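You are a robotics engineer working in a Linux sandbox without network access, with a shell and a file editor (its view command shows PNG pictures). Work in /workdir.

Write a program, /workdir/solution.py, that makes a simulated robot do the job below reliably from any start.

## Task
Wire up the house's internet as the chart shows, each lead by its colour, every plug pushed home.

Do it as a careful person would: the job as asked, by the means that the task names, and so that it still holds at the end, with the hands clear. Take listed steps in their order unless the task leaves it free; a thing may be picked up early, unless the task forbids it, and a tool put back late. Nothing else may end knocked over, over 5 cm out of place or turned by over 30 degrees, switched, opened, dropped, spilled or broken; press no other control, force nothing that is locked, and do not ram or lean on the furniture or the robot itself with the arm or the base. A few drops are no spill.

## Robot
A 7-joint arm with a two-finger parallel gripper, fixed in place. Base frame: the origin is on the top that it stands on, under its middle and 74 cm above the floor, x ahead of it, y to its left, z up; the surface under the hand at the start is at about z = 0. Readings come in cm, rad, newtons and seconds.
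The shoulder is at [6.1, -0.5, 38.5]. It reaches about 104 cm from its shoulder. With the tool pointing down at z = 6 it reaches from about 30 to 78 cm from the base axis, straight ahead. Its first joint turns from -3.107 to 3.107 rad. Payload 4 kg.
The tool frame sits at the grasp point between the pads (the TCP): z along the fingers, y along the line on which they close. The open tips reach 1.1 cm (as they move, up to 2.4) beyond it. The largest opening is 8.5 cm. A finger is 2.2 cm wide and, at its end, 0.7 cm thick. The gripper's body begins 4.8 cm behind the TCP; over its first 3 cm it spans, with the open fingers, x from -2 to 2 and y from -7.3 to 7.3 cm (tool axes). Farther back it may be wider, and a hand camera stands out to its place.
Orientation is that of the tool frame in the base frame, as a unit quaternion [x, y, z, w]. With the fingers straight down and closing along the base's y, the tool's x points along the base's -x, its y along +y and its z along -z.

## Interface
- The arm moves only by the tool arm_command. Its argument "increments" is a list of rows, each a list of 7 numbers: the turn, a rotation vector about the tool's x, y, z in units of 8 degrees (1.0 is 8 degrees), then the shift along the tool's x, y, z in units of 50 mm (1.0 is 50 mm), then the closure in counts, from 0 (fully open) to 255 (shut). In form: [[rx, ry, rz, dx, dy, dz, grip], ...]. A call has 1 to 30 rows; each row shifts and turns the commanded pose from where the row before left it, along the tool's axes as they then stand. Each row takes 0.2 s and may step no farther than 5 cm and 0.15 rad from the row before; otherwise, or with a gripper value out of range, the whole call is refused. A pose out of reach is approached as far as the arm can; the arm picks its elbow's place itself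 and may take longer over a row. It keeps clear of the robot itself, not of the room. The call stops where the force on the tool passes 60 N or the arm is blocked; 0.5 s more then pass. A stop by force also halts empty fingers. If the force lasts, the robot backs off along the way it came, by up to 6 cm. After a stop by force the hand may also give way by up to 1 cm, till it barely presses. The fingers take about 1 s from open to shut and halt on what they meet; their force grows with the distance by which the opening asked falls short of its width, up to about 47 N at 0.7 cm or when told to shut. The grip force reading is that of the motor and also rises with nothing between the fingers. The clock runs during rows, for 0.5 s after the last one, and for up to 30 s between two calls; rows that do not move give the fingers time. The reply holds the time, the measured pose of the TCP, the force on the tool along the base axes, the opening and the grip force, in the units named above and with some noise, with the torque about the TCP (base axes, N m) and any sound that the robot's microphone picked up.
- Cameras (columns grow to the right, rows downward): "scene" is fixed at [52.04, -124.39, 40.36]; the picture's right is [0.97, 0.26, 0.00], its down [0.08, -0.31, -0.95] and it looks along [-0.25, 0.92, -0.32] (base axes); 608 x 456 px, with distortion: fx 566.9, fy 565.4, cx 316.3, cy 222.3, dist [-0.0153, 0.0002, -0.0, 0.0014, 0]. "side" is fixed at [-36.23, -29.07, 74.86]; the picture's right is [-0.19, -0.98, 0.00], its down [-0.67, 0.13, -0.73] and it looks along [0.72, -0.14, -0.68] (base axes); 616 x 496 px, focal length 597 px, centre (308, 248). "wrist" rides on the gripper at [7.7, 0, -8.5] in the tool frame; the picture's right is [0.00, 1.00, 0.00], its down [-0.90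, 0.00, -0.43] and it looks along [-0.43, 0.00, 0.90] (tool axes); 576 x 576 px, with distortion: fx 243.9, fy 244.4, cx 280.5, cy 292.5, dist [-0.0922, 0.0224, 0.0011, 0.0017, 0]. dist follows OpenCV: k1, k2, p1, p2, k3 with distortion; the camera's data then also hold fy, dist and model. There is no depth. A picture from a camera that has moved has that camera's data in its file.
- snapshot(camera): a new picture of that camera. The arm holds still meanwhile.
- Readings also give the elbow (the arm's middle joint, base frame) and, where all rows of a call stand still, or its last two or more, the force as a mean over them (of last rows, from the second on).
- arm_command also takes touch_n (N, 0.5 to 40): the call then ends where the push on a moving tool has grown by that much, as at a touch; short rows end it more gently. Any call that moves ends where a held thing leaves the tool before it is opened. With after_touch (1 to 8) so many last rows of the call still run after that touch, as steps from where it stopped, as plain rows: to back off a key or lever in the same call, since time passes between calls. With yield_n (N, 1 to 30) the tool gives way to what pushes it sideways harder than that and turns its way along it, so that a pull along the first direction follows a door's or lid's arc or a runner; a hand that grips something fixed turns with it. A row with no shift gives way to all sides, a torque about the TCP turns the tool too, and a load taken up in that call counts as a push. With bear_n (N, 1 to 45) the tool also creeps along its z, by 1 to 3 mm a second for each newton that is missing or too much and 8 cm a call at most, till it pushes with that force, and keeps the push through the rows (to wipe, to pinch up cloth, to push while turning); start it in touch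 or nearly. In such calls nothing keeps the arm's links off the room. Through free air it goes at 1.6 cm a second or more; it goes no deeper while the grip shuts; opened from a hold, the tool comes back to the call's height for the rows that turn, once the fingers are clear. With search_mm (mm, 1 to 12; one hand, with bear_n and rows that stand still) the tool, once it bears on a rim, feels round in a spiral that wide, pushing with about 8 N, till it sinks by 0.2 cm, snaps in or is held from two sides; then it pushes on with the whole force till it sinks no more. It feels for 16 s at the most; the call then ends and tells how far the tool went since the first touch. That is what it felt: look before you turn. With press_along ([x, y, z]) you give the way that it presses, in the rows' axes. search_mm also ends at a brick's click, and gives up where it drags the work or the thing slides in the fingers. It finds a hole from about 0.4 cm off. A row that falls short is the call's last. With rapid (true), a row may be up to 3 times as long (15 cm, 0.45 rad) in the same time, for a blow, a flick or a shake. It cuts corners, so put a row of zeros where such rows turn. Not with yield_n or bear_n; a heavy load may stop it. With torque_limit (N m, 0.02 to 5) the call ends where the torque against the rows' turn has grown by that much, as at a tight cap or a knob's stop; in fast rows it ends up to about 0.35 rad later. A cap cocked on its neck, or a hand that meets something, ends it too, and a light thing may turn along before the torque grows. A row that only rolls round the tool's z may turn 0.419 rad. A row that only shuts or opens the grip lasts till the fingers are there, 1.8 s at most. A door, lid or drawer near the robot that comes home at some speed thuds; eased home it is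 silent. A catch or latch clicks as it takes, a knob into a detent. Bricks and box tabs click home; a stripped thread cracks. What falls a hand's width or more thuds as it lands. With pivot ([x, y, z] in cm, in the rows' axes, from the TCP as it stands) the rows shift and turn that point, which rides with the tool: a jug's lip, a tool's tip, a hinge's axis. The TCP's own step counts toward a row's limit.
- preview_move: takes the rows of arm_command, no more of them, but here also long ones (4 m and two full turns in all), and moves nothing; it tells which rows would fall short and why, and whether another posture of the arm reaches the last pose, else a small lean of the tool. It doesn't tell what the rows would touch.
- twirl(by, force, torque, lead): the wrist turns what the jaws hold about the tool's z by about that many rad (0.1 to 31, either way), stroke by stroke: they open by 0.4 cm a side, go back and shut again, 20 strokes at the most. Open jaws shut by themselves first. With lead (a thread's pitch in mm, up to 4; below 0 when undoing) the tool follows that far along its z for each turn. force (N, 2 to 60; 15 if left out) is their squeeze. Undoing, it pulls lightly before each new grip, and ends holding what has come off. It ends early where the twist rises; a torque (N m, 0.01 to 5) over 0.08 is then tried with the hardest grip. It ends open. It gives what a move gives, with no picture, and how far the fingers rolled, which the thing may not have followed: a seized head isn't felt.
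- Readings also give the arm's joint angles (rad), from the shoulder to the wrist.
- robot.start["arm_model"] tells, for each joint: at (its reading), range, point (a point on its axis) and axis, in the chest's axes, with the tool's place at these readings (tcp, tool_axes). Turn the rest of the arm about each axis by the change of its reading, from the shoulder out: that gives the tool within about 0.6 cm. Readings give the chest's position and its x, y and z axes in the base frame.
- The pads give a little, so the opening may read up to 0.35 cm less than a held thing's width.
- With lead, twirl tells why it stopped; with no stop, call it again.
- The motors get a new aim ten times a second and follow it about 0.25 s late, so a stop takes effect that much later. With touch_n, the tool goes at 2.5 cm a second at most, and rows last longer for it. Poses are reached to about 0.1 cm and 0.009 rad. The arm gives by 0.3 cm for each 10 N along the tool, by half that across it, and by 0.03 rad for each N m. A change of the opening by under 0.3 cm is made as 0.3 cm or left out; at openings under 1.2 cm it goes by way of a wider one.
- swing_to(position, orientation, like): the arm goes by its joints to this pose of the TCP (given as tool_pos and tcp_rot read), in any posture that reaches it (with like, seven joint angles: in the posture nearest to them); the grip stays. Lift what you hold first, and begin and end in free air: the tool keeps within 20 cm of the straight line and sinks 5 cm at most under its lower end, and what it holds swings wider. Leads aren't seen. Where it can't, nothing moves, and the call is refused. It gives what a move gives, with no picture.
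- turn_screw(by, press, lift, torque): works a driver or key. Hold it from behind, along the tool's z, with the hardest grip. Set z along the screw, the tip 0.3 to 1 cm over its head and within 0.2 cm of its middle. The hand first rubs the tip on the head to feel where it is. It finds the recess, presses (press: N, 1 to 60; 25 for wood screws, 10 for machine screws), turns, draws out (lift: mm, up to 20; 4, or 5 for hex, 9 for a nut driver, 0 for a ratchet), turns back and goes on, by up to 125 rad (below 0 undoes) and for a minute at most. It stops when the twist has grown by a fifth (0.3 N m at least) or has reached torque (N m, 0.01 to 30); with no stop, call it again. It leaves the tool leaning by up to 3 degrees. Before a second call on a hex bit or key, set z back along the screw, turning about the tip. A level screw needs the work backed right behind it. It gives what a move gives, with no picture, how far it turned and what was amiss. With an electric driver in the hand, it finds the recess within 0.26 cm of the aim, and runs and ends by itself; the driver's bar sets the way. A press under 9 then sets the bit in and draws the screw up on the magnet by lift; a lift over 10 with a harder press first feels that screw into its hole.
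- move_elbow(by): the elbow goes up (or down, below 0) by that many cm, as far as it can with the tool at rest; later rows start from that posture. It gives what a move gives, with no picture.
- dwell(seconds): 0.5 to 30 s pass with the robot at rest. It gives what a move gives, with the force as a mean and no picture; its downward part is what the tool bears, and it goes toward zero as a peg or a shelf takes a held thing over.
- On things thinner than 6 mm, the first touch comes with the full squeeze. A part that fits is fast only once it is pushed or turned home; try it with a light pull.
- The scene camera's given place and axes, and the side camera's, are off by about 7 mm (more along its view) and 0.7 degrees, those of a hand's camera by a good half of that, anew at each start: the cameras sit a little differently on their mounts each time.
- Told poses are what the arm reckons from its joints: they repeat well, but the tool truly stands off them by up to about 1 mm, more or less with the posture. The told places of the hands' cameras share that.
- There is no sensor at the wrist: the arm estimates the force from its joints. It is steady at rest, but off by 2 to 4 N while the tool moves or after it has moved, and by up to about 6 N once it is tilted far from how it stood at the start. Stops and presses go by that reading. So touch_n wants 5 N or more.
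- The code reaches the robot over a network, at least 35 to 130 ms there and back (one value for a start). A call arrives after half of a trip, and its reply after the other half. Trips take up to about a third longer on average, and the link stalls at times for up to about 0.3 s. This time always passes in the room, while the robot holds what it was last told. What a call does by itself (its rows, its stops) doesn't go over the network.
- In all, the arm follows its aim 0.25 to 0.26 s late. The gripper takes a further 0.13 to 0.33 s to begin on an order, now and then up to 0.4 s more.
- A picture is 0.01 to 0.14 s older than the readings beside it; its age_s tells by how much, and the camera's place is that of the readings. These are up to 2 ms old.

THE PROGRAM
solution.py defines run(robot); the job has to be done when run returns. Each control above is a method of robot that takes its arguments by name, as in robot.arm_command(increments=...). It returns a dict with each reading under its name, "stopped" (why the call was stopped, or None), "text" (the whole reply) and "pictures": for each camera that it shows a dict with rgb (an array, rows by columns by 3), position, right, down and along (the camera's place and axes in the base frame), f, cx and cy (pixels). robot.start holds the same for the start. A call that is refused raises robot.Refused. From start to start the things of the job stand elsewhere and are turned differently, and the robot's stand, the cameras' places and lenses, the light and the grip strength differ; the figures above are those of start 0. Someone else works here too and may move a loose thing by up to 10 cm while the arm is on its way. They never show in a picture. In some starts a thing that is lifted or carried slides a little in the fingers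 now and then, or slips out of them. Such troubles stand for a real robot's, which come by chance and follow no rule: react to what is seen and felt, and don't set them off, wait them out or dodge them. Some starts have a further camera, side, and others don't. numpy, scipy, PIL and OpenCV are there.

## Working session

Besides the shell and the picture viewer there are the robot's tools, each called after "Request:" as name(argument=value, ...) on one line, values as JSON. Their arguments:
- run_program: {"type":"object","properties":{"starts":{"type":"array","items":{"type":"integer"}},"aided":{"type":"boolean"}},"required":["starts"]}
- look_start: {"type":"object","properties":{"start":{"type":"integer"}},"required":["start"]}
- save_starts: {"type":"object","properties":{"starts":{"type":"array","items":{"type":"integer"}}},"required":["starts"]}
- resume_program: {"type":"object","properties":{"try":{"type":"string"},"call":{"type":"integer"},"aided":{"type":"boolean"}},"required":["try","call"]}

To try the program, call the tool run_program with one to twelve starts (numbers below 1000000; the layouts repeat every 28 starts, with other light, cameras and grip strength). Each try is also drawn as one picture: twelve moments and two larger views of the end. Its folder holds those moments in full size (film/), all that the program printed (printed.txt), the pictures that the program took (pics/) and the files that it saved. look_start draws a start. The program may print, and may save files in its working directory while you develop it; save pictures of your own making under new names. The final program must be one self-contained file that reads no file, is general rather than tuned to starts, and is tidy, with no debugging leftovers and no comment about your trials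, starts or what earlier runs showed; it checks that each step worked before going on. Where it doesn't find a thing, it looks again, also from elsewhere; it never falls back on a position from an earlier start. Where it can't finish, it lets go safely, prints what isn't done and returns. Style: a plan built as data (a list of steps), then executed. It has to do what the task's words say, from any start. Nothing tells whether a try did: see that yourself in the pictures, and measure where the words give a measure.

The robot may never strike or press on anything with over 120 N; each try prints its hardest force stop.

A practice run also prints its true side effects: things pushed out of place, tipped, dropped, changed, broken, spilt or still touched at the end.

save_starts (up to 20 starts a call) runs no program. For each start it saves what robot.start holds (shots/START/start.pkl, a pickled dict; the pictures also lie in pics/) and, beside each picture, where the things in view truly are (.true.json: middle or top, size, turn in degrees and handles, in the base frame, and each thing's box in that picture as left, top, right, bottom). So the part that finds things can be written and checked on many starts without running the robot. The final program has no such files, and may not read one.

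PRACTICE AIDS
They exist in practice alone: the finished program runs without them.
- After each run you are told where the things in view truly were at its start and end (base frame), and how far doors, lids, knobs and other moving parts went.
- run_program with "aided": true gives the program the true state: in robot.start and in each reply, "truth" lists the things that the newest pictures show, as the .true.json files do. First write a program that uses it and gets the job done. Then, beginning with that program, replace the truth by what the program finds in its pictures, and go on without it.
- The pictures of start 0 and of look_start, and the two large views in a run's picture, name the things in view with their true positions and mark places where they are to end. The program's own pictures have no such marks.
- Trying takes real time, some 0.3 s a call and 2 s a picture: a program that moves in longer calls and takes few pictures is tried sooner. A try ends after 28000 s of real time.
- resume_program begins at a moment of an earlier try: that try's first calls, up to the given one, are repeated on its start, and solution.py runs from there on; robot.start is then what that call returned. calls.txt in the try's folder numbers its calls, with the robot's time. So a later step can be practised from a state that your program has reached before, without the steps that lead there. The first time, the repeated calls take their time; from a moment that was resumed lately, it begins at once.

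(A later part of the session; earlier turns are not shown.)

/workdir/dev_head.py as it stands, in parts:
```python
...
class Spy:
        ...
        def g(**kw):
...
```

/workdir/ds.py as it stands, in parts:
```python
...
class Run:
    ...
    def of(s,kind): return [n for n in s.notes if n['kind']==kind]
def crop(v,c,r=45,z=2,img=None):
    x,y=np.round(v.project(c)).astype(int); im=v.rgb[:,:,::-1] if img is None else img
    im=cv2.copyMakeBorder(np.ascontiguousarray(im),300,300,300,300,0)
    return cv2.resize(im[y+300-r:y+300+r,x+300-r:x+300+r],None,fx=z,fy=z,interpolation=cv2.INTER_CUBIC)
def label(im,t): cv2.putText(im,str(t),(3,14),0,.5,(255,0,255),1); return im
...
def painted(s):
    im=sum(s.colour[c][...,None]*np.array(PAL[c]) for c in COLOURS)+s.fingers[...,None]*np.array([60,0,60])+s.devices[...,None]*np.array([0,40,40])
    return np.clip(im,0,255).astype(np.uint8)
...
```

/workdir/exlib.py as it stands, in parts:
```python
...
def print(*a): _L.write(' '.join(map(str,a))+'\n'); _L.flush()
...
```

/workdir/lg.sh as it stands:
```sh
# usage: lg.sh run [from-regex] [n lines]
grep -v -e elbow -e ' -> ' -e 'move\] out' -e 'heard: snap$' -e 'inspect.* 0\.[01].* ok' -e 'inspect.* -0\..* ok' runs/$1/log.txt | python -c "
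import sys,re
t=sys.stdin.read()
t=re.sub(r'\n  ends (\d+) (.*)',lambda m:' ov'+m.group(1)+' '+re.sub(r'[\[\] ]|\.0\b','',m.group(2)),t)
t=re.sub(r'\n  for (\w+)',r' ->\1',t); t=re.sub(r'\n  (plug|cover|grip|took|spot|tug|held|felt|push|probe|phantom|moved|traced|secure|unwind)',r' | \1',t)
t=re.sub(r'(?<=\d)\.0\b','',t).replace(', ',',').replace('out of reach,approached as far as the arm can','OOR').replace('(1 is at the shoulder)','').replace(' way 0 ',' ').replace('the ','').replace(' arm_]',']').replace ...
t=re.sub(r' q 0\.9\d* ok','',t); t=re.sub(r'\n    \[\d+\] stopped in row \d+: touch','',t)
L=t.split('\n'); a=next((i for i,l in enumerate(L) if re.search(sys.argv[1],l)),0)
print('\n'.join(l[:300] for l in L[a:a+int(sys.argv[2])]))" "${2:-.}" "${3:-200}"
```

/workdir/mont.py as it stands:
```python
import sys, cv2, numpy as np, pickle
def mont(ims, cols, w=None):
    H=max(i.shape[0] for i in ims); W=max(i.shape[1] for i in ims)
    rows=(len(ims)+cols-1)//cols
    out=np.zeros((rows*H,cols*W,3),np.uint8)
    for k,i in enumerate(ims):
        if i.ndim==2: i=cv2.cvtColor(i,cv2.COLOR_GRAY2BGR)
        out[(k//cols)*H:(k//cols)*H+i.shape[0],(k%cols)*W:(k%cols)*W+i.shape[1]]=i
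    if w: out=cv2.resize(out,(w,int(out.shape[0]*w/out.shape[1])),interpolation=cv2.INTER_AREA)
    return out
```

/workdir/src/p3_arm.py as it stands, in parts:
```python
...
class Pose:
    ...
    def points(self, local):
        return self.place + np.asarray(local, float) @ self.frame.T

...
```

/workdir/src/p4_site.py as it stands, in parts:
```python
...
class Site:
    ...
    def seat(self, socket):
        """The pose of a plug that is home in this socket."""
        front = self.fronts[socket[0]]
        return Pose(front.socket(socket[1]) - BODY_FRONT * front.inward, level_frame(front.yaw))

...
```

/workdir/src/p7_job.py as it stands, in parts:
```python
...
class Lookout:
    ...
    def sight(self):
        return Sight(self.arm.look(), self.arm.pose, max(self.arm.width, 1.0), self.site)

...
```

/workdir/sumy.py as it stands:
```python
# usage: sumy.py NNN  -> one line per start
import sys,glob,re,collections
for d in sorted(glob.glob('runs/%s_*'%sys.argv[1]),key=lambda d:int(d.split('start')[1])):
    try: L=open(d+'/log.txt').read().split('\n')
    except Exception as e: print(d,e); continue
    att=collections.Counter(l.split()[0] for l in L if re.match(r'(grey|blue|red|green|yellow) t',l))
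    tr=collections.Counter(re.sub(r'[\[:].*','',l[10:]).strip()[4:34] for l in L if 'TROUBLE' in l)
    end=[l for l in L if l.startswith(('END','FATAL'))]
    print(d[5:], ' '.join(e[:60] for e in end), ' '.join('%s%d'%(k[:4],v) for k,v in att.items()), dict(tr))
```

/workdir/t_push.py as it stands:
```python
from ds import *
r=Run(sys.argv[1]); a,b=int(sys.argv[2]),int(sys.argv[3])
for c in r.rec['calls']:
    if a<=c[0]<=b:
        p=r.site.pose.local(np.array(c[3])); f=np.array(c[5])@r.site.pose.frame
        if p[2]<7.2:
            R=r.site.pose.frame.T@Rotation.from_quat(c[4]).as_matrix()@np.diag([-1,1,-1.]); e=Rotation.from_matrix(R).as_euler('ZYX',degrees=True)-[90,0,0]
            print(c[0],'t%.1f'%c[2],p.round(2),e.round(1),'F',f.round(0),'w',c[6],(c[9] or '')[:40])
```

View /workdir/tmp/a.png

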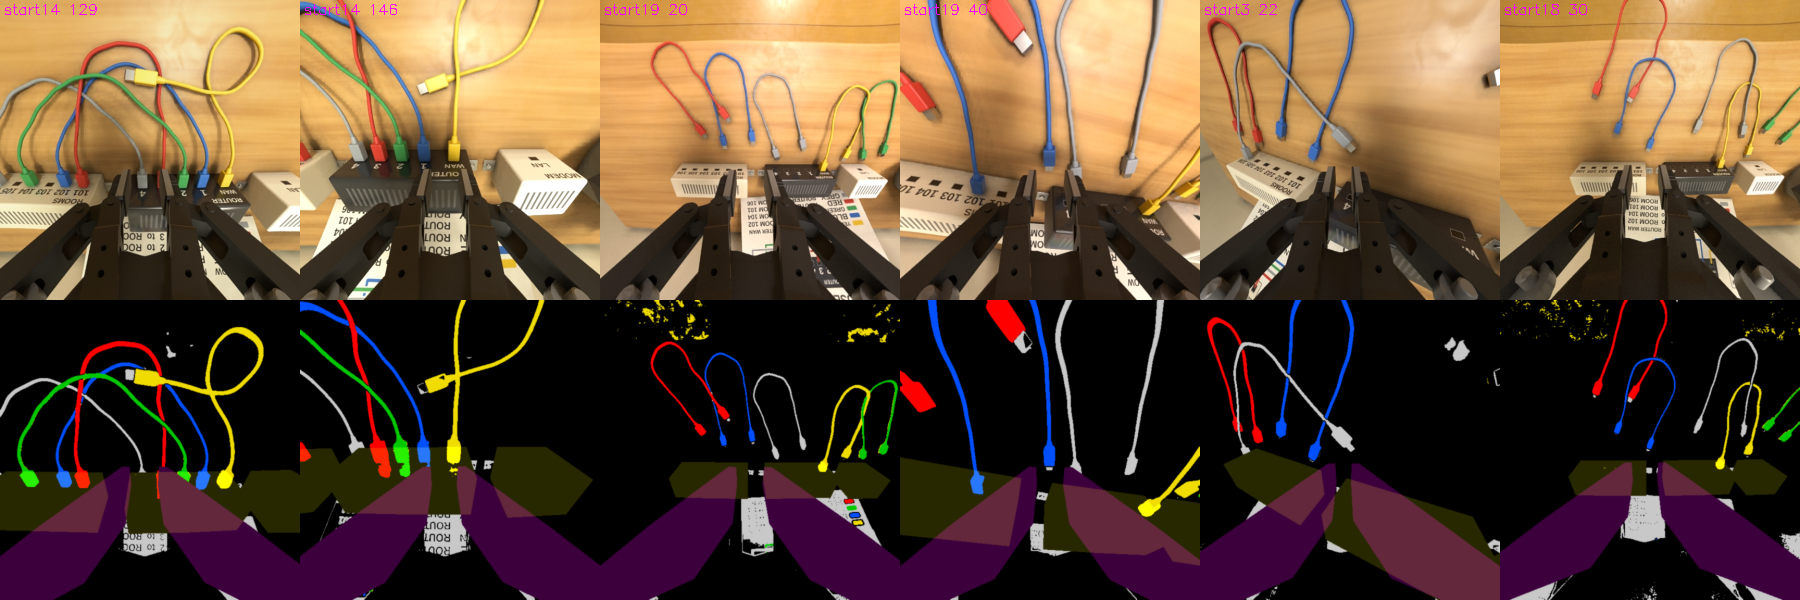

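Request:
run_program(starts=[30,34,35,39,40,41,43,48,51,53,26,49], aided=true)

```text
start 30: the program ran to its end; ended at 689 s after 572 calls; force stops 0; side effects: none; picture: runs/028_start30/film.png
truly, at the start (base frame, cm): yellow lead middle [20.7, -37.6, 0.4]; yellow plug middle [28.3, -27.5, 0.7], turned -55.0 degrees; yellow plug middle [32.8, -34.0, 0.7], turned -55.0 degrees; blue lead middle [44.6, -66.8, 0.4]; blue plug middle [45.6, -54.3, 0.7], turned -22.0 degrees; blue plug middle [52.3, -57.0, 0.8], turned -20.0 degrees; green lead middle [13.5, -42.9, 0.3]; green plug middle [19.4, -31.7, 0.7], turned -48.0 degrees; green plug middle [24.9, -37.8, 0.8], turned -46.0 degrees; red lead middle [47.7, -69.0, 0.5]; red plug middle [57.7, -60.0, 0.7], turned -60.0 degrees; red plug middle [59.7, -68.6, 0.7], turned -67.0 degrees; grey lead middle [36.0, -52.2, 0.4]; grey plug middle [38.5, -39.8, 0.7], turned -30.0 degrees; grey plug middle [45.4, -43.8, 0.7], turned -30.0 degrees; wiring chart middle [60.3, -17.2, 13.3], turned -46.0 degrees
truly, at the end (base frame, cm): yellow lead middle [25.4, -32.4, 1.8]; yellow plug middle [29.2, -19.6, 3.4], turned -45.0 degrees; yellow plug middle [38.0, -28.5, 3.4], turned -45.0 degrees; blue lead middle [41.9, -44.1, 2.2]; blue plug middle [40.9, -31.4, 3.4], turned -46.0 degrees; blue plug middle [57.4, -47.9, 3.4], turned -46.0 degrees; green lead middle [45.0, -49.5, 2.4]; green plug middle [43.3, -33.8, 3.3], turned -45.0 degrees; green plug middle [62.1, -52.6, 3.4], turned -47.0 degrees; red lead middle [41.9, -48.1, 2.8]; red plug middle [45.7, -36.1, 3.4], turned -44.0 degrees; red plug middle [55.1, -45.6, 3.4], turned -46.0 degrees; grey lead middle [49.5, -52.5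, 2.6]; grey plug middle [48.0, -38.5, 3.4], turned -45.0 degrees; grey plug middle [66.7, -57.2, 3.4], turned -47.0 degrees; wiring chart middle [60.3, -17.2, 13.3], turned -46.0 degrees
All ten plugs are home.

start 34: the program ran to its end; ended at 916 s after 712 calls; force stops 0; side effects: none; picture: runs/028_start34/film.png
truly, at the start (base frame, cm): yellow lead middle [10.4, -41.9, 0.4]; yellow plug middle [16.1, -30.6, 0.7], turned -45.0 degrees; yellow plug middle [21.8, -36.3, 0.7], turned -45.0 degrees; blue lead middle [26.5, -50.5, 0.4]; blue plug middle [36.8, -43.1, 0.7], turned -72.0 degrees; blue plug middle [39.1, -50.8, 0.7], turned -73.0 degrees; green lead middle [-6.2, -37.1, 0.3]; green plug middle [2.3, -27.7, 0.7], turned -60.0 degrees; green plug middle [6.2, -34.7, 0.7], turned -60.0 degrees; red lead middle [23.7, -70.6, 0.1]; red plug middle [31.2, -60.5, 0.7], turned -55.0 degrees; red plug middle [35.7, -67.1, 0.7], turned -55.0 degrees; grey lead middle [19.2, -50.7, 0.5]; grey plug middle [26.3, -40.8, 0.7], turned -57.0 degrees; grey plug middle [31.5, -46.8, 0.7], turned -56.0 degrees; wiring chart middle [52.3, -20.3, 13.3], turned -51.0 degrees
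truly, at the end (base frame, cm): yellow lead middle [11.3, -32.4, 1.8]; yellow plug middle [15.0, -19.6, 3.4], turned -45.0 degrees; yellow plug middle [23.9, -28.5, 3.4], turned -45.0 degrees; blue lead middle [29.3, -47.9, 1.8]; blue plug middle [26.9, -31.5, 3.4], turned -43.0 degrees; blue plug middle [43.4, -48.0, 3.4], turned -45.0 degrees; green lead middle [31.5, -50.2, 2.3]; green plug middle [29.2, -33.8, 3.5], turned -44.0 degrees; green plug middle [48.0, -52.6, 3.4], turned -46.0 degrees; red lead middle [28.0, -49.2, 2.4]; red plug middle [31.5, -36.1, 3.4], turned -45.0 degrees; red plug middle [41.0, -45.6, 3.4], turned -46.0 degrees; grey lead middle [35.2, -51.6, 2.3]; grey plug middle [33.8, -38.4, 3.4], turned -46.0 degrees; grey plug middle [52.6, -57.3, 3.4], turned -47.0 degrees; wiring chart middle [52.3, -20.3, 13.3], turned -51.0 degrees
grey lead: the fingers closed on nothing
grey lead: the fingers closed on nothing
grey lead: the arm met resistance on its way
grey lead: the arm met resistance on its way
red lead: the arm met resistance on its way
All ten plugs are home.

start 35: the program ran to its end; ended at 835 s after 683 calls; force stops 0; side effects: none; picture: runs/028_start35/film.png
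truly, at the start (base frame, cm): yellow lead middle [13.7, -35.0, 0.4]; yellow plug middle [19.4, -23.8, 0.7], turned -45.0 degrees; yellow plug middle [25.0, -29.4, 0.7], turned -45.0 degrees; blue lead middle [33.7, -56.1, 0.4]; blue plug middle [38.5, -44.1, 0.7], turned -39.0 degrees; blue plug middle [44.1, -49.7, 0.7], turned -37.0 degrees; green lead middle [1.4, -24.6, 0.4]; green plug middle [10.6, -16.0, 0.7], turned -65.0 degrees; green plug middle [13.9, -23.3, 0.7], turned -65.0 degrees; red lead middle [33.7, -63.6, 0.5]; red plug middle [38.4, -51.2, 0.7], turned -38.0 degrees; red plug middle [44.6, -58.1, 0.7], turned -40.0 degrees; grey lead middle [18.4, -45.8, 0.4]; grey plug middle [26.7, -36.3, 0.7], turned -60.0 degrees; grey plug middle [30.7, -43.3, 0.7], turned -60.0 degrees
truly, at the end (base frame, cm): yellow lead middle [14.8, -28.9, 1.8]; yellow plug middle [18.6, -16.1, 3.4], turned -45.0 degrees; yellow plug middle [27.4, -24.9, 3.4], turned -45.0 degrees; blue lead middle [32.1, -44.0, 1.7]; blue plug middle [30.4, -27.9, 3.4], turned -45.0 degrees; blue plug middle [46.9, -44.4, 3.4], turned -45.0 degrees; green lead middle [35.1, -46.8, 2.5]; green plug middle [32.7, -30.3, 3.4], turned -45.0 degrees; green plug middle [51.5, -49.1, 3.4], turned -45.0 degrees; red lead middle [31.5, -45.6, 1.8]; red plug middle [35.0, -32.6, 3.4], turned -45.0 degrees; red plug middle [44.5, -42.1, 3.4], turned -45.0 degrees; grey lead middle [39.5, -47.6, 3.2]; grey plug middle [37.4, -35.0, 3.4], turned -43.0 degrees; grey plug middle [56.1, -53.7, 3.4], turned -47.0 degrees; wiring chart middle [62.1, -27.7, 13.3], turned -48.0 degrees
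blue lead: the arm met resistance on its way
All ten plugs are home.

start 39: the program ran to its end; ended at 1438 s after 1160 calls; force stops 0; side effects: none; picture: runs/028_start39/film.png
truly, at the start (base frame, cm): yellow lead middle [26.4, -24.2, 0.4]; yellow plug middle [24.2, -11.8, 0.7], turned -9.0 degrees; yellow plug middle [32.1, -13.0, 0.7], turned -9.0 degrees; blue lead middle [55.1, -27.4, 0.5]; blue plug middle [55.8, -14.8, 0.7], turned -22.0 degrees; blue plug middle [63.3, -17.8, 0.7], turned -21.0 degrees; green lead middle [22.8, -35.3, 0.4]; green plug middle [16.7, -24.3, 0.7], turned 10.0 degrees; green plug middle [24.6, -22.7, 0.8], turned 9.0 degrees; red lead middle [72.9, -28.5, 0.4]; red plug middle [67.9, -16.9, 0.7], turned 5.0 degrees; red plug middle [75.9, -16.2, 0.7], turned 5.0 degrees; grey lead middle [47.7, -29.0, 0.5]; grey plug middle [41.8, -17.6, 0.7], turned 11.0 degrees; grey plug middle [49.6, -17.0, 0.8], turned 11.0 degrees
truly, at the end (base frame, cm): yellow lead middle [25.6, -20.0, 1.8]; yellow plug middle [19.5, -8.3, 3.4], turned 0.0 degrees; yellow plug middle [32.0, -8.3, 3.4], turned 0.0 degrees; blue lead middle [48.9, -18.1, 1.6]; blue plug middle [36.3, -8.3, 3.4], turned 2.0 degrees; blue plug middle [59.5, -8.3, 3.4], turned -1.0 degrees; green lead middle [53.8, -18.1, 3.0]; green plug middle [39.6, -8.3, 3.4], turned 2.0 degrees; green plug middle [66.1, -8.3, 3.4], turned -2.0 degrees; red lead middle [51.5, -19.6, 2.6]; red plug middle [42.8, -8.3, 3.4], turned -1.0 degrees; red plug middle [56.3, -8.3, 3.4], turned 1.0 degrees; grey lead middle [57.3, -17.5, 2.4]; grey plug middle [72.7, -8.3, 3.4], turned -2.0 degrees; grey plug middle [46.1, -8.3, 3.4], turned -180.0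 degrees; wiring chart middle [41.8, 16.6, 13.3], turned 10.0 degrees
blue lead: the arm met resistance on its way
yellow lead: the plug has not stayed in its socket
grey lead: the plug has not stayed in its socket
grey lead: the plug is not where it was seen
grey lead: the plug is not where it was seen
grey lead: the plug is not where it was seen
grey lead: the plug is not where it was seen
yellow lead: the arm met resistance on its way
All ten plugs are home.

start 40: the program ran to its end; ended at 881 s after 703 calls; force stops 0; side effects: none; picture: runs/028_start40/film.png
truly, at the start (base frame, cm): yellow lead middle [43.9, -31.8, 0.5]; yellow plug middle [37.2, -20.9, 0.7], turned 16.0 degrees; yellow plug middle [44.9, -19.5, 0.7], turned 15.0 degrees; blue lead middle [64.3, -26.2, 0.4]; blue plug middle [56.1, -16.6, 0.7], turned 22.0 degrees; blue plug middle [63.6, -13.6, 0.7], turned 22.0 degrees; green lead middle [17.0, -30.2, 0.4]; green plug middle [15.8, -17.7, 0.7], turned -13.0 degrees; green plug middle [23.6, -19.4, 0.7], turned -13.0 degrees; red lead middle [75.3, -26.8, 0.4]; red plug middle [68.5, -16.1, 0.7], turned 14.0 degrees; red plug middle [76.3, -14.2, 0.7], turned 14.0 degrees; grey lead middle [45.7, -24.2, 0.4]; grey plug middle [40.4, -12.7, 0.7], turned 6.0 degrees; grey plug middle [48.5, -12.1, 0.7], turned 7.0 degrees; wiring chart middle [52.8, 18.8, 13.3], turned 3.0 degrees
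truly, at the end (base frame, cm): yellow lead middle [25.9, -19.9, 1.8]; yellow plug middle [19.5, -8.3, 3.4], turned 0.0 degrees; yellow plug middle [32.0, -8.3, 3.4], turned 0.0 degrees; blue lead middle [46.5, -18.3, 1.6]; blue plug middle [36.2, -8.3, 3.4], turned 0.0 degrees; blue plug middle [59.5, -8.3, 3.4], turned -1.0 degrees; green lead middle [52.9, -18.2, 2.3]; green plug middle [39.5, -8.3, 3.4], turned 0.0 degrees; green plug middle [66.1, -8.3, 3.4], turned -1.0 degrees; red lead middle [51.7, -19.2, 1.7]; red plug middle [42.9, -8.3, 3.4], turned 2.0 degrees; red plug middle [56.3, -8.3, 3.4], turned 0.0 degrees; grey lead middle [59.3, -18.2, 1.8]; grey plug middle [46.1, -8.3, 3.4], turned 1.0 degrees; grey plug middle [72.7, -8.3, 3.4], turned -1.0 degrees
red lead: the arm met resistance on its way
All ten plugs are home.

start 41: the program ran to its end; ended at 799 s after 664 calls; force stops 0; side effects: none; picture: runs/028_start41/film.png
truly, at the start (base frame, cm): yellow lead middle [30.1, -20.3, 0.4]; yellow plug middle [29.1, -7.8, 0.7], turned -14.0 degrees; yellow plug middle [36.8, -9.6, 0.7], turned -14.0 degrees; blue lead middle [62.3, -27.2, 0.4]; blue plug middle [54.4, -17.3, 0.7], turned 20.0 degrees; blue plug middle [61.9, -14.6, 0.7], turned 20.0 degrees; green lead middle [31.6, -29.4, 0.4]; green plug middle [24.1, -19.3, 0.8], turned 17.0 degrees; green plug middle [31.7, -16.7, 0.7], turned 20.0 degrees; red lead middle [75.1, -26.6, 0.4]; red plug middle [70.3, -14.9, 0.7], turned 4.0 degrees; red plug middle [78.3, -14.4, 0.7], turned 4.0 degrees; grey lead middle [44.8, -18.4, 0.4]; grey plug middle [41.1, -6.4, 0.7], turned -1.0 degrees; grey plug middle [49.0, -6.6, 0.7], turned -1.0 degrees
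truly, at the end (base frame, cm): yellow lead middle [25.8, -15.0, 1.8]; yellow plug middle [19.5, -3.3, 3.4], turned -1.0 degrees; yellow plug middle [32.0, -3.3, 3.4], turned 0.0 degrees; blue lead middle [47.9, -13.8, 1.6]; blue plug middle [36.2, -3.3, 3.4], turned 1.0 degrees; blue plug middle [59.5, -3.3, 3.4], turned 0.0 degrees; green lead middle [52.8, -13.3, 2.4]; green plug middle [39.5, -3.3, 3.4], turned 0.0 degrees; green plug middle [66.1, -3.3, 3.4], turned -1.0 degrees; red lead middle [49.4, -14.9, 1.8]; red plug middle [42.8, -3.3, 3.4], turned 0.0 degrees; red plug middle [56.2, -3.3, 3.4], turned -1.0 degrees; grey lead middle [59.3, -13.2, 1.8]; grey plug middle [46.1, -3.3, 3.4], turned 0.0 degrees; grey plug middle [72.7, -3.3, 3.4], turned -1.0 degrees; wiring chart middle [38.9, 20.9, 13.3], turned -2.0 degrees
green lead: the fingers closed on nothing
All ten plugs are home.

start 43: the program ran to its end; ended at 817 s after 656 calls; force stops 0; side effects: none; picture: runs/028_start43/film.png
truly, at the start (base frame, cm): yellow lead middle [38.5, -7.1, 0.4]; yellow plug middle [31.3, 3.3, 0.7], turned 17.0 degrees; yellow plug middle [38.9, 5.6, 0.7], turned 17.0 degrees; blue lead middle [71.7, 6.3, 0.3]; blue plug middle [60.7, 12.9, 0.7], turned 42.0 degrees; blue plug middle [67.1, 17.9, 0.7], turned 38.0 degrees; green lead middle [48.1, -17.0, 0.3]; green plug middle [40.1, -7.8, 0.7], turned 22.0 degrees; green plug middle [47.1, -4.1, 0.7], turned 21.0 degrees; red lead middle [76.8, 17.9, 0.4]; red plug middle [67.8, 26.7, 0.7], turned 27.0 degrees; red plug middle [74.9, 30.3, 0.7], turned 27.0 degrees; grey lead middle [58.6, 4.7, 0.4]; grey plug middle [46.8, 9.8, 0.7], turned 48.0 degrees; grey plug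 middle [52.6, 15.4, 0.7], turned 51.0 degrees; wiring chart middle [29.5, 42.5, 13.3], turned 42.0 degrees
truly, at the end (base frame, cm): yellow lead middle [39.5, -2.9, 1.8]; yellow plug middle [26.7, 0.9, 3.4], turned 45.0 degrees; yellow plug middle [35.5, 9.7, 3.4], turned 45.0 degrees; blue lead middle [54.2, 13.6, 1.6]; blue plug middle [38.5, 12.7, 3.4], turned 45.0 degrees; blue plug middle [55.0, 29.2, 3.4], turned 45.0 degrees; green lead middle [57.3, 17.3, 2.4]; green plug middle [40.8, 15.0, 3.4], turned 45.0 degrees; green plug middle [59.6, 33.8, 3.4], turned 43.0 degrees; red lead middle [56.1, 13.9, 1.7]; red plug middle [43.2, 17.4, 3.4], turned 45.0 degrees; red plug middle [52.7, 26.8, 3.4], turned 44.0 degrees; grey lead middle [61.9, 22.2, 1.7]; grey plug middle [45.5, 19.7, 3.4], turned 46.0 degrees; grey plug middle [64.3, 38.5, 3.4], turned 44.0 degrees
All ten plugs are home.

start 48: the program ran to its end; ended at 867 s after 696 calls; force stops 0; side effects: none; picture: runs/028_start48/film.png
truly, at the start (base frame, cm): yellow lead middle [28.9, -22.3, 0.4]; yellow plug middle [27.6, -9.7, 0.7], turned -13.0 degrees; yellow plug middle [35.4, -11.5, 0.7], turned -13.0 degrees; blue lead middle [56.4, -29.9, 0.5]; blue plug middle [51.0, -18.3, 0.7], turned 7.0 degrees; blue plug middle [59.0, -17.7, 0.7], turned 7.0 degrees; green lead middle [12.4, -21.4, 0.4]; green plug middle [14.8, -9.0, 0.7], turned -29.0 degrees; green plug middle [21.8, -13.0, 0.7], turned -29.0 degrees; red lead middle [80.8, -24.3, 0.4]; red plug middle [76.8, -12.3, 0.7], turned 0.0 degrees; red plug middle [84.8, -12.3, 0.7], turned 0.0 degrees; grey lead middle [50.3, -27.0, 0.4]; grey plug middle [46.5, -14.8, 0.7], turned -1.0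 degrees; grey plug middle [54.4, -15.3, 0.7], turned 0.0 degrees; wiring chart middle [47.7, 13.7, 13.3], turned 10.0 degrees
truly, at the end (base frame, cm): yellow lead middle [31.0, -20.0, 1.8]; yellow plug middle [24.5, -8.3, 3.4], turned 1.0 degrees; yellow plug middle [37.0, -8.3, 3.4], turned 0.0 degrees; blue lead middle [53.0, -18.8, 1.7]; blue plug middle [41.2, -8.3, 3.4], turned 1.0 degrees; blue plug middle [64.5, -8.3, 3.4], turned 0.0 degrees; green lead middle [57.9, -18.3, 2.5]; green plug middle [44.5, -8.3, 3.4], turned 0.0 degrees; green plug middle [71.1, -8.3, 3.4], turned -1.0 degrees; red lead middle [54.5, -19.9, 1.8]; red plug middle [47.9, -8.3, 3.4], turned 2.0 degrees; red plug middle [61.3, -8.3, 3.4], turned 0.0 degrees; grey lead middle [64.4, -18.3, 1.8]; grey plug middle [51.1, -8.3, 3.4], turned 1.0 degrees; grey plug middle [77.7, -8.4, 3.4], turned -2.0 degrees; wiring chart middle [47.7, 13.7, 13.3], turned 10.0 degrees
blue lead: the fingers met something on their way down
green lead: the fingers closed on nothing
All ten plugs are home.

start 51: the program ran to its end; ended at 865 s after 684 calls; force stops 0; side effects: none; picture: runs/028_start51/film.png
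truly, at the start (base frame, cm): yellow lead middle [7.1, -43.9, 0.4]; yellow plug middle [14.1, -34.9, 0.7], turned 152.0 degrees; yellow plug middle [18.1, -41.0, 1.1], turned 94.0 degrees; blue lead middle [16.9, -59.2, 0.4]; blue plug middle [23.8, -48.2, 0.7], turned -50.0 degrees; blue plug middle [28.3, -54.8, 0.8], turned -48.0 degrees; green lead middle [-0.3, -29.9, 0.4]; green plug middle [3.4, -17.5, 0.7], turned -34.0 degrees; green plug middle [9.6, -22.7, 0.7], turned -34.0 degrees; red lead middle [29.6, -60.2, 0.4]; red plug middle [38.8, -51.9, 0.7], turned -68.0 degrees; red plug middle [42.3, -59.1, 0.7], turned -66.0 degrees; grey lead middle [18.6, -47.5, 0.5]; grey plug middle [26.3, -37.5, 0.7], turned -58.0 degrees; grey plug middle [30.5, -44.3, 0.7], turned -58.0 degrees
truly, at the end (base frame, cm): yellow lead middle [12.0, -31.3, 2.1]; yellow plug middle [14.9, -19.6, 3.3], turned 133.0 degrees; yellow plug middle [23.8, -28.5, 3.4], turned 134.0 degrees; blue lead middle [27.7, -47.2, 1.6]; blue plug middle [26.9, -31.5, 3.4], turned -45.0 degrees; blue plug middle [43.3, -47.9, 3.4], turned -45.0 degrees; green lead middle [31.4, -50.3, 2.4]; green plug middle [29.2, -33.8, 3.3], turned -45.0 degrees; green plug middle [47.9, -52.6, 3.4], turned -47.0 degrees; red lead middle [28.0, -49.1, 1.8]; red plug middle [31.5, -36.1, 3.4], turned -45.0 degrees; red plug middle [41.0, -45.6, 3.4], turned -45.0 degrees; grey lead middle [36.3, -54.9, 2.0]; grey plug middle [33.8, -38.5, 3.4], turned -44.0 degrees; grey plug middle [52.6, -57.3, 3.4], turned -47.0 degrees; wiring chart middle [46.2, -16.6, 13.3], turned -39.0 degrees
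blue lead: the arm met resistance on its way
All ten plugs are home.

start 53: the program ran to its end; ended at 930 s after 769 calls; force stops 0; side effects: none; picture: runs/028_start53/film.png
truly, at the start (base frame, cm): yellow lead middle [21.9, -35.6, 0.4]; yellow plug middle [31.2, -26.9, 0.7], turned -65.0 degrees; yellow plug middle [34.5, -34.2, 0.7], turned -65.0 degrees; blue lead middle [41.9, -65.8, 0.5]; blue plug middle [43.4, -53.2, 0.7], turned -26.0 degrees; blue plug middle [50.6, -56.8, 0.7], turned -26.0 degrees; green lead middle [7.0, -33.0, 0.4]; green plug middle [18.0, -26.8, 0.7], turned -79.0 degrees; green plug middle [19.5, -34.7, 0.7], turned -79.0 degrees; red lead middle [47.4, -67.1, 0.4]; red plug middle [56.2, -57.9, 0.7], turned -62.0 degrees; red plug middle [59.8, -65.1, 0.7], turned -61.0 degrees; grey lead middle [35.6, -52.9, 0.4]; grey plug middle [40.1, -41.1, 0.7], turned -40.0 degrees; grey plug middle [46.3, -46.2, 0.7], turned -40.0 degrees; wiring chart middle [62.8, -19.0, 13.3], turned -51.0 degrees
truly, at the end (base frame, cm): yellow lead middle [25.4, -32.4, 1.8]; yellow plug middle [29.2, -19.6, 3.4], turned -45.0 degrees; yellow plug middle [38.0, -28.5, 3.4], turned -45.0 degrees; blue lead middle [41.7, -47.0, 1.6]; blue plug middle [41.0, -31.5, 3.4], turned -43.0 degrees; blue plug middle [57.4, -48.0, 3.4], turned -45.0 degrees; green lead middle [45.6, -50.3, 2.4]; green plug middle [43.3, -33.8, 3.5], turned -44.0 degrees; green plug middle [62.1, -52.6, 3.4], turned -47.0 degrees; red lead middle [42.3, -49.2, 1.8]; red plug middle [45.7, -36.1, 3.4], turned -45.0 degrees; red plug middle [55.1, -45.6, 3.4], turned -46.0 degrees; grey lead middle [50.2, -54.8, 1.8]; grey plug middle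 [48.0, -38.5, 3.4], turned -45.0 degrees; grey plug middle [66.7, -57.3, 3.4], turned -48.0 degrees; wiring chart middle [62.8, -19.0, 13.3], turned -51.0 degrees
blue lead: the plug does not go in
grey lead: the arm met resistance on its way
green lead: the fingers closed on more than the plug
All ten plugs are home.

start 26: the program ran to its end; ended at 853 s after 689 calls; force stops 0; side effects: none; picture: runs/028_start26/film.png
truly, at the start (base frame, cm): yellow lead middle [17.7, -39.8, 0.4]; yellow plug middle [24.9, -29.4, 0.7], turned -53.0 degrees; yellow plug middle [29.7, -35.8, 0.7], turned -53.0 degrees; blue lead middle [29.1, -57.4, 0.5]; blue plug middle [34.8, -46.0, 0.7], turned -45.0 degrees; blue plug middle [40.3, -51.8, 0.7], turned -46.0 degrees; green lead middle [9.8, -32.5, 0.4]; green plug middle [10.9, -19.9, 0.7], turned -23.0 degrees; green plug middle [18.2, -23.1, 0.7], turned -23.0 degrees; red lead middle [41.9, -75.6, 0.3]; red plug middle [46.8, -64.0, 0.7], turned -42.0 degrees; red plug middle [52.8, -69.3, 0.7], turned -42.0 degrees; grey lead middle [29.3, -52.2, 0.4]; grey plug middle [33.8, -41.2, 0.7], turned -46.0 degrees; grey plug middle [40.8, -45.4, 0.7], turned -43.0 degrees; wiring chart middle [57.6, -18.3, 13.3], turned -38.0 degrees
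truly, at the end (base frame, cm): yellow lead middle [18.4, -32.4, 1.8]; yellow plug middle [22.1, -19.6, 3.4], turned -45.0 degrees; yellow plug middle [30.9, -28.5, 3.4], turned -45.0 degrees; blue lead middle [34.8, -47.2, 1.6]; blue plug middle [33.9, -31.5, 3.4], turned -44.0 degrees; blue plug middle [50.4, -47.9, 3.4], turned -46.0 degrees; green lead middle [38.6, -50.3, 2.4]; green plug middle [36.3, -33.8, 3.4], turned -44.0 degrees; green plug middle [55.1, -52.6, 3.4], turned -46.0 degrees; red lead middle [35.1, -49.1, 1.8]; red plug middle [38.6, -36.1, 3.4], turned -44.0 degrees; red plug middle [48.1, -45.6, 3.4], turned -46.0 degrees; grey lead middle [43.2, -54.8, 1.8]; grey plug middle [40.9, -38.5, 3.4], turned -44.0 degrees; grey plug middle [59.7, -57.3, 3.4], turned -46.0 degrees; wiring chart middle [57.6, -18.3, 13.3], turned -38.0 degrees
grey lead: the plug does not go in
All ten plugs are home.

start 49: the program ran to its end; ended at 643 s after 519 calls; force stops 0; side effects: none; picture: runs/028_start49/film.png
truly, at the start (base frame, cm): yellow lead middle [39.5, -31.2, 0.4]; yellow plug middle [34.4, -19.7, 0.7], turned 6.0 degrees; yellow plug middle [42.3, -18.9, 0.7], turned 6.0 degrees; blue lead middle [57.7, -38.0, 0.2]; blue plug middle [51.8, -26.9, 0.7], turned 9.0 degrees; blue plug middle [59.7, -25.6, 0.7], turned 9.0 degrees; green lead middle [24.4, -25.2, 0.4]; green plug middle [18.2, -14.3, 0.7], turned 11.0 degrees; green plug middle [26.1, -12.7, 0.7], turned 11.0 degrees; red lead middle [87.4, -25.1, 0.4]; red plug middle [77.5, -17.3, 0.7], turned 33.0 degrees; red plug middle [84.2, -12.9, 0.7], turned 33.0 degrees; grey lead middle [49.1, -25.0, 0.4]; grey plug middle [46.3, -12.7, 0.7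], turned -6.0 degrees; grey plug middle [54.2, -13.6, 0.7], turned -6.0 degrees; wiring chart middle [40.9, 15.7, 13.3], turned 4.0 degrees
truly, at the end (base frame, cm): yellow lead middle [30.9, -20.0, 1.8]; yellow plug middle [24.5, -8.3, 3.4], turned 0.0 degrees; yellow plug middle [37.0, -8.3, 3.4], turned 0.0 degrees; blue lead middle [52.8, -18.9, 1.7]; blue plug middle [41.2, -8.3, 3.4], turned 1.0 degrees; blue plug middle [64.5, -8.3, 3.4], turned -2.0 degrees; green lead middle [58.0, -18.2, 2.4]; green plug middle [44.5, -8.3, 3.4], turned 0.0 degrees; green plug middle [71.1, -8.3, 3.4], turned 0.0 degrees; red lead middle [54.7, -19.9, 1.8]; red plug middle [47.9, -8.3, 3.4], turned 2.0 degrees; red plug middle [61.3, -8.3, 3.4], turned 0.0 degrees; grey lead middle [62.5, -17.1, 2.6]; grey plug middle [51.1, -8.3, 3.4], turned 0.0 degrees; grey plug middle [77.7, -8.3, 3.4], turned -2.0 degrees; wiring chart middle [40.9, 15.7, 13.3], turned 4.0 degrees
All ten plugs are home.
```

```bash
cd /workdir; python sumy.py 028; ./lg.sh 028_start39 | cut -c1-330
```

```text
028_start26 END seated 10 snapped 10 True t 852.8 snaps 134 yell2 blue3 red4 grey3 gree2 {'plug does not go in': 1}
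028_start30 END seated 10 snapped 10 True t 688.8 snaps 117 yell2 blue3 red3 grey2 gree2 {}
028_start34 END seated 10 snapped 10 True t 915.6 snaps 147 yell2 blue3 red4 grey6 gree2 {'fingers closed on nothing': 2, 'arm met resistance on its way': 3}
028_start35 END seated 10 snapped 10 True t 834.8 snaps 146 yell2 red5 blue4 grey3 gree2 {'arm met resistance on its way': 1}
028_start39 END seated 10 snapped 10 True t 1438.2 snaps 251 yell4 blue6 red3 grey13 gree2 {'arm met resistance on its way': 2, 'plug is not where it was seen': 4}
028_start40 END seated 10 snapped 10 True t 880.9 snaps 149 yell3 blue4 red4 grey2 gree4 {'arm met resistance on its way': 1}
028_start41 END seated 10 snapped 10 True t 799.2 snaps 137 gree4 yell2 blue3 red4 grey2 {'fingers closed on nothing': 1}
028_start43 END seated 10 snapped 10 True t 816.8 snaps 138 yell2 blue3 red5 grey2 gree3 {}
028_start48 END seated 10 snapped 10 True t 867.2 snaps 149 yell2 blue3 red5 grey3 gree4 {'fingers met something on their': 1, 'fingers closed on nothing': 1}
028_start49 END seated 10 snapped 10 True t 643.1 snaps 113 yell2 blue2 red3 grey2 gree2 {}
028_start51 END seated 10 snapped 10 True t 865.2 snaps 144 yell3 red5 blue3 grey3 gree2 {'arm met resistance on its way': 1}
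028_start53 END seated 10 snapped 10 True t 930.4 snaps 148 yell2 blue4 red3 grey3 gree5 {'plug does not go in': 1, 'arm met resistance on its way': 1, 'fingers closed on more than th': 1}
  ends 2 [[-7,-6],[-15,-5]] 
yellow t 38 snap 15 call 37  ov2 -7,-6,-15,-5 ->WAN | plug [-6.9,-6,0.6] [-9,0,1] | grip 0 body in cost 0   ov2 17,-8,24,-11
blue t 84 snap 22 call 74  ov2 17,-8,24,-11 ->102 | plug [24.3,-10.7,0.6] [-21,0,-1] q 0.89 ok | grip 0 body in cost 0  
blue t 133 snap 31 call 118 ASIDE ov2 14,-6 ->1 | plug [13.8,-5.4,0.6] [-8,0,-1] q 0.87 ok | grip 27 body SHIFT cost 1.6   | spot [7.7,-15] 0 c 0.79
red t 172 snap 39 call 152 ASIDE ov2 29,-10,37,-9 ->3 | plug [28.9,-9.9,0.7] [4,2,-3] | grip 30 boot SHIFT cost 1.8   | spot [31.9,-16.5] 0 c 0.7
grey t 211 snap 47 call 186  ov2 5,-16,5,-20 ->106 | plug [5.7,-16.4,0.7] [26,0,-3] q 0.78 ok | cover 0.75 | grip [-8.5,0.2] cable SHIFT cost 2.34   | tug [3,-7] to [9,-24] c 1.98
grey t 241 snap 50 call 207  ov2 6,-26,9,-24 ->106 | plug [8.6,-23.5,0.7] [31,1,-3] q 0.71 ok | cover 0.2 | grip [-4.5,-0.1] cable SHIFT cost 2.43   | took 0.3 | tug [4,-2] to [12,-27] c 4.49
grey t 274 snap 55 call 233  ov2 11,-30,11,-27 ->106 | plug [11.3,-26.8,0.7] [61,1,-5] q 0.69 ok | grip 28 body SHIFT cost 1.68   | spot [15.9,-18] 25 c 0.94
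grey t 314 snap 61 call 263  ov2 16,-18,13,-20 ->106 | plug [15.8,-18.2,0.7] [27,1,-3] q 0.69 ok | cover 0.05 | grip 29 nose SHIFT cost 2.06   | spot [18.8,-15] 25 c 0.43
grey t 350 snap 67 call 291  ov2 16,-16,19,-15 ->4 | plug [15.6,-15.6,0.8] [65,6,-4] q 0.66 ok | cover 0.08 | grip 9 body in cost 1.12 way 0.12  
grey t 399 snap 74 call 328  ov2 -0,-10 ->106 | plug [-0.4,-10.1,0.8] [33,5,-1] q 0.88 ok | grip 0 body in cost 0  
blue t 466 snap 85 call 381  ov2 7,-9 ->1 | plug [7.1,-8.8,0.8] [64,4,-6] | grip 28 body SHIFT cost 1.6   | spot [7.1,-12] 25 c 0.5
blue t 499 snap 89 call 406  ov2 9,-9 ->1 | plug [9,-8.9,0.8] [49,7,-2] q 0.82 ok | cover 0.64 | grip 1 body in cost 3 way 0.58 slide [-2.5 -4.3] 
    [431] heard: pop
  TROUBLE arm met resistance on its way [1.8,-9.2,9.5]
blue t 543 snap 95 call 439  ov2 2,-8 ->1 | plug [2.5,-8.1,0.9] [30,2,-15] q 0.74 ok | cover 0.35 | grip 29 nose SHIFT cost 2.08 slide [1.  1.7]  | spot [0.5,-13.5] 25 c 0.54
blue t 582 snap 101 call 471  ov2 0,-13 ->1 | plug [0.6,-13.4,1] [40,1,-31] | grip 0 body in cost 0.5   | held TRUE d=[-0.07,-0.01,-0.26] yaw-0 tilt91 | push 0.29 20  | probe 0 -0.28 | unwind [-1.06,0.54,-0.71,1.81,0.36,0.96,-1.37]
red t 650 snap 111 call 531  ov2 31,-16,36,-12 ->3 | plug [31.3,-16.1,0.7] [7,2,-3] | grip 0 body in cost 0  
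red t 704 snap 117 call 569  ov2 27,-12 ->101 | plug [26.8,-12.4,0.7] [-61,1,2] | grip 0 body in cost 0  
green t 757 snap 128 call 618  ov2 -22,-17,-14,-16 ->104 | plug [-14.2,-15.6,0.7] [14,1,-2] | cover 0.11 | grip 3 body in cost 0.86 way 0.13 slide [ 3.  -1.7] 
green t 821 snap 134 call 657  ov2 7,-20 ->2 | plug [6.6,-20,0.7] [71,2,-6] | cover 0.11 | grip 3 body in cost 1.34 way 0.23 slide [-2.5 -4.3] 
yellow t 884 snap 144 call 705  ov2 -15,-4 ->LAN | plug [-14.9,-3.5,0.7] [15,0,0] | grip 4 body in cost 0.31   | unwind [-1.61,0.92,-0.71,2.34,0.52,0.56,-1.09]
  inspect yellow WAN None ok | secure None ok
  inspect grey 4 None TRUE d=[-2.05,12.98,1.24] yaw+65 tilt104 | secure None TRUE d=[-2.05,12.98,1.24] yaw+65 tilt104
grey t 1002 snap 169 call 812  | traced 32 [4.3,-6.46,0.55] | traced 32 [4.3,-6.46,0.55] ov5 -4,-2 ->4 | phantom 0.4
  TROUBLE plug is not where it was seen [-9.8,0,13.3]
grey t 1032 snap 174 call 833  | unwind [-1.84,1.09,-1.02,2.37,0.5,0.46,-0.92] | traced 1 [33.42,-4.31,3.45] | traced 1 [33.42,-4.31,3.45] | traced 1.5 [33.19,-4.76,3.45] ov6 -10,3 ->4 | phantom 0.47
  TROUBLE plug is not where it was seen [-9.9,0.3,12.5]
grey t 1076 snap 183 call 869  | traced 1.5 [33.19,-4.76,3.45] | traced 0.5 [33.54,-3.83,3.45] | traced 30.5 [5.45,-7.11,1.51] ov6 -14,3 ->4 | phantom 0.56
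  TROUBLE plug is not where it was seen [-9.9,-1.3,13.2]
grey t 1112 snap 192 call 902  | traced 1.5 [33.19,-4.76,3.45] | traced 1 [33.42,-4.31,3.45] | traced 18 [18.31,-7.93,5.18] ov6 14,3 ->4 | phantom 0.49
  TROUBLE plug is not where it was seen [8.4,3,13.4]
grey t 1147 snap 201 call 935  | unwind [-1.04,0.8,-0.76,2.26,0.16,0.03,-1.14] | traced 32.5 [4.03,-6.27,0.5] | traced 31 [5.4,-6.86,1.1] | traced 32 [4.11,-6.39,0.58] | traced 31.5 [4.39,-6.71,1.15] ov6 4,-7TRACED ->4 | phantom 0.29 | cover 1.32 | grip [-4.4,-1] cable SHIFT cost 2.18   | took 0.3 |
grey t 1209 snap 210 call 976  | traced 34 [5.37,-9.97,1.74] | traced 34.5 [5.1,-9.67,1.37] | traced 34 [5.51,-10,1.54] | traced 34 [5.38,-9.96,1.48] ov6 5,-10TRACED ->4 | phantom 0.39 | cover 2.07 | grip [-8.3,-1.1] cable SHIFT cost 2.72 way 0.03   | tug [5,-1] to [10,-12] c 1.75
grey t 1262 snap 219 call 1014  | unwind [-0.79,1.04,-0.68,1.44,0.73,0.93,-0.23] ov2 1,-10 ->4 | plug [0.7,-10.3,0.8] [58,0,6] q 0.88 ok | grip 8 body in cost 0.15 way 0.01  
yellow t 1320 snap 229 call 1063  | traced 42.5 [-6.91,-1.31,3.54] ov3 -7,-1TRACED ->WAN | plug [-7,-1.3,3.5] [-2,-1,-3] | unwind [-1.89,1.06,-1.02,2.45,0.5,0.42,-0.91] | grip 0 body in cost 0  
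  TROUBLE arm met resistance on its way [-7.1,-2.2,5.6]
    [1084] heard: pop | spot [-3.9,-10.5] 0 c 0.57
yellow t 1364 snap 233 call 1091  ov2 -4,-10 ->WAN | plug [-3.6,-10.1,0.7] [-40,0,3] | grip 1 body in cost 0.3  
END seated 10 snapped 10 True t 1438.2 snaps 251
```

```bash
cd /workdir && cat > t_a.py <<'EOF'
from ds import *
r=Run('028_start39'); r.sight(next(i for i in range(len(r.snaps)) if r.snaps[i]['pic']['position'][2]>30 and i>8))
G=r.of('gap'); print([(g['colour'],g['socket'][1],g['snap']) for g in G[:10]])
ims=[]; g=[g for g in G if g['socket'][1]=='WAN'][0]; seat=r.site.seat(g['socket'])
for i in range(g['snap']-2,g['snap']+2):
    s=r.sight(i); ims+=[label(crop(s.view,seat.place,80,2),i),crop(s.view,seat.place,80,2,painted(s))]
for i in (91,92):
    s=r.sight(i); p=r.site.pose.points([6,-7,1]); ims+=[label(crop(s.view,p,160,1),i),crop(s.view,p,160,1,painted(s))]
cv2.imwrite('tmp/a.png',mont(ims[::2]+ims[1::2],6))
EOF
python t_a.py; python t_push.py 028_start39 425 433; grep -h -c pop runs/0{16,22,28}*/log.txt | tr '\n' ' '; grep -h "heard" runs/0{16,22,28}*/log.txt | sed 's/.*heard/heard/' | sort | uniq -c
```

```text
[('yellow', 'LAN', 151), ('yellow', 'WAN', 153), ('blue', '1', 157), ('green', '2', 157), ('red', '3', 157), ('grey', '4', 159), ('red', '101', 163), ('blue', '102', 163), ('green', '104', 165), ('grey', '106', 165)]
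429 t521.0 [ 9.45 -9.23  3.34] [48.3 -2.6 -0.1] F [-1. -0.  2.] w 2.77 
430 t522.6 [ 9.46 -9.23  3.33] [48.3 -2.6 -0.1] F [-1. -0.  2.] w 1.6 
431 t525.2 [  6.96 -13.52   3.54] [48.3 -2.6 -0.3] F [ 0.  1. -1.] w 1.6 
0 0 0 0 0 0 0 0 0 0 0 0 0 0 0 0 0 0 0 0 2 0 0 0 0 0 0 0       2 heard: pop
    278 heard: snap
      1 heard: snap | stopped in row 3: the arm was blocked
      1 heard: thud
```

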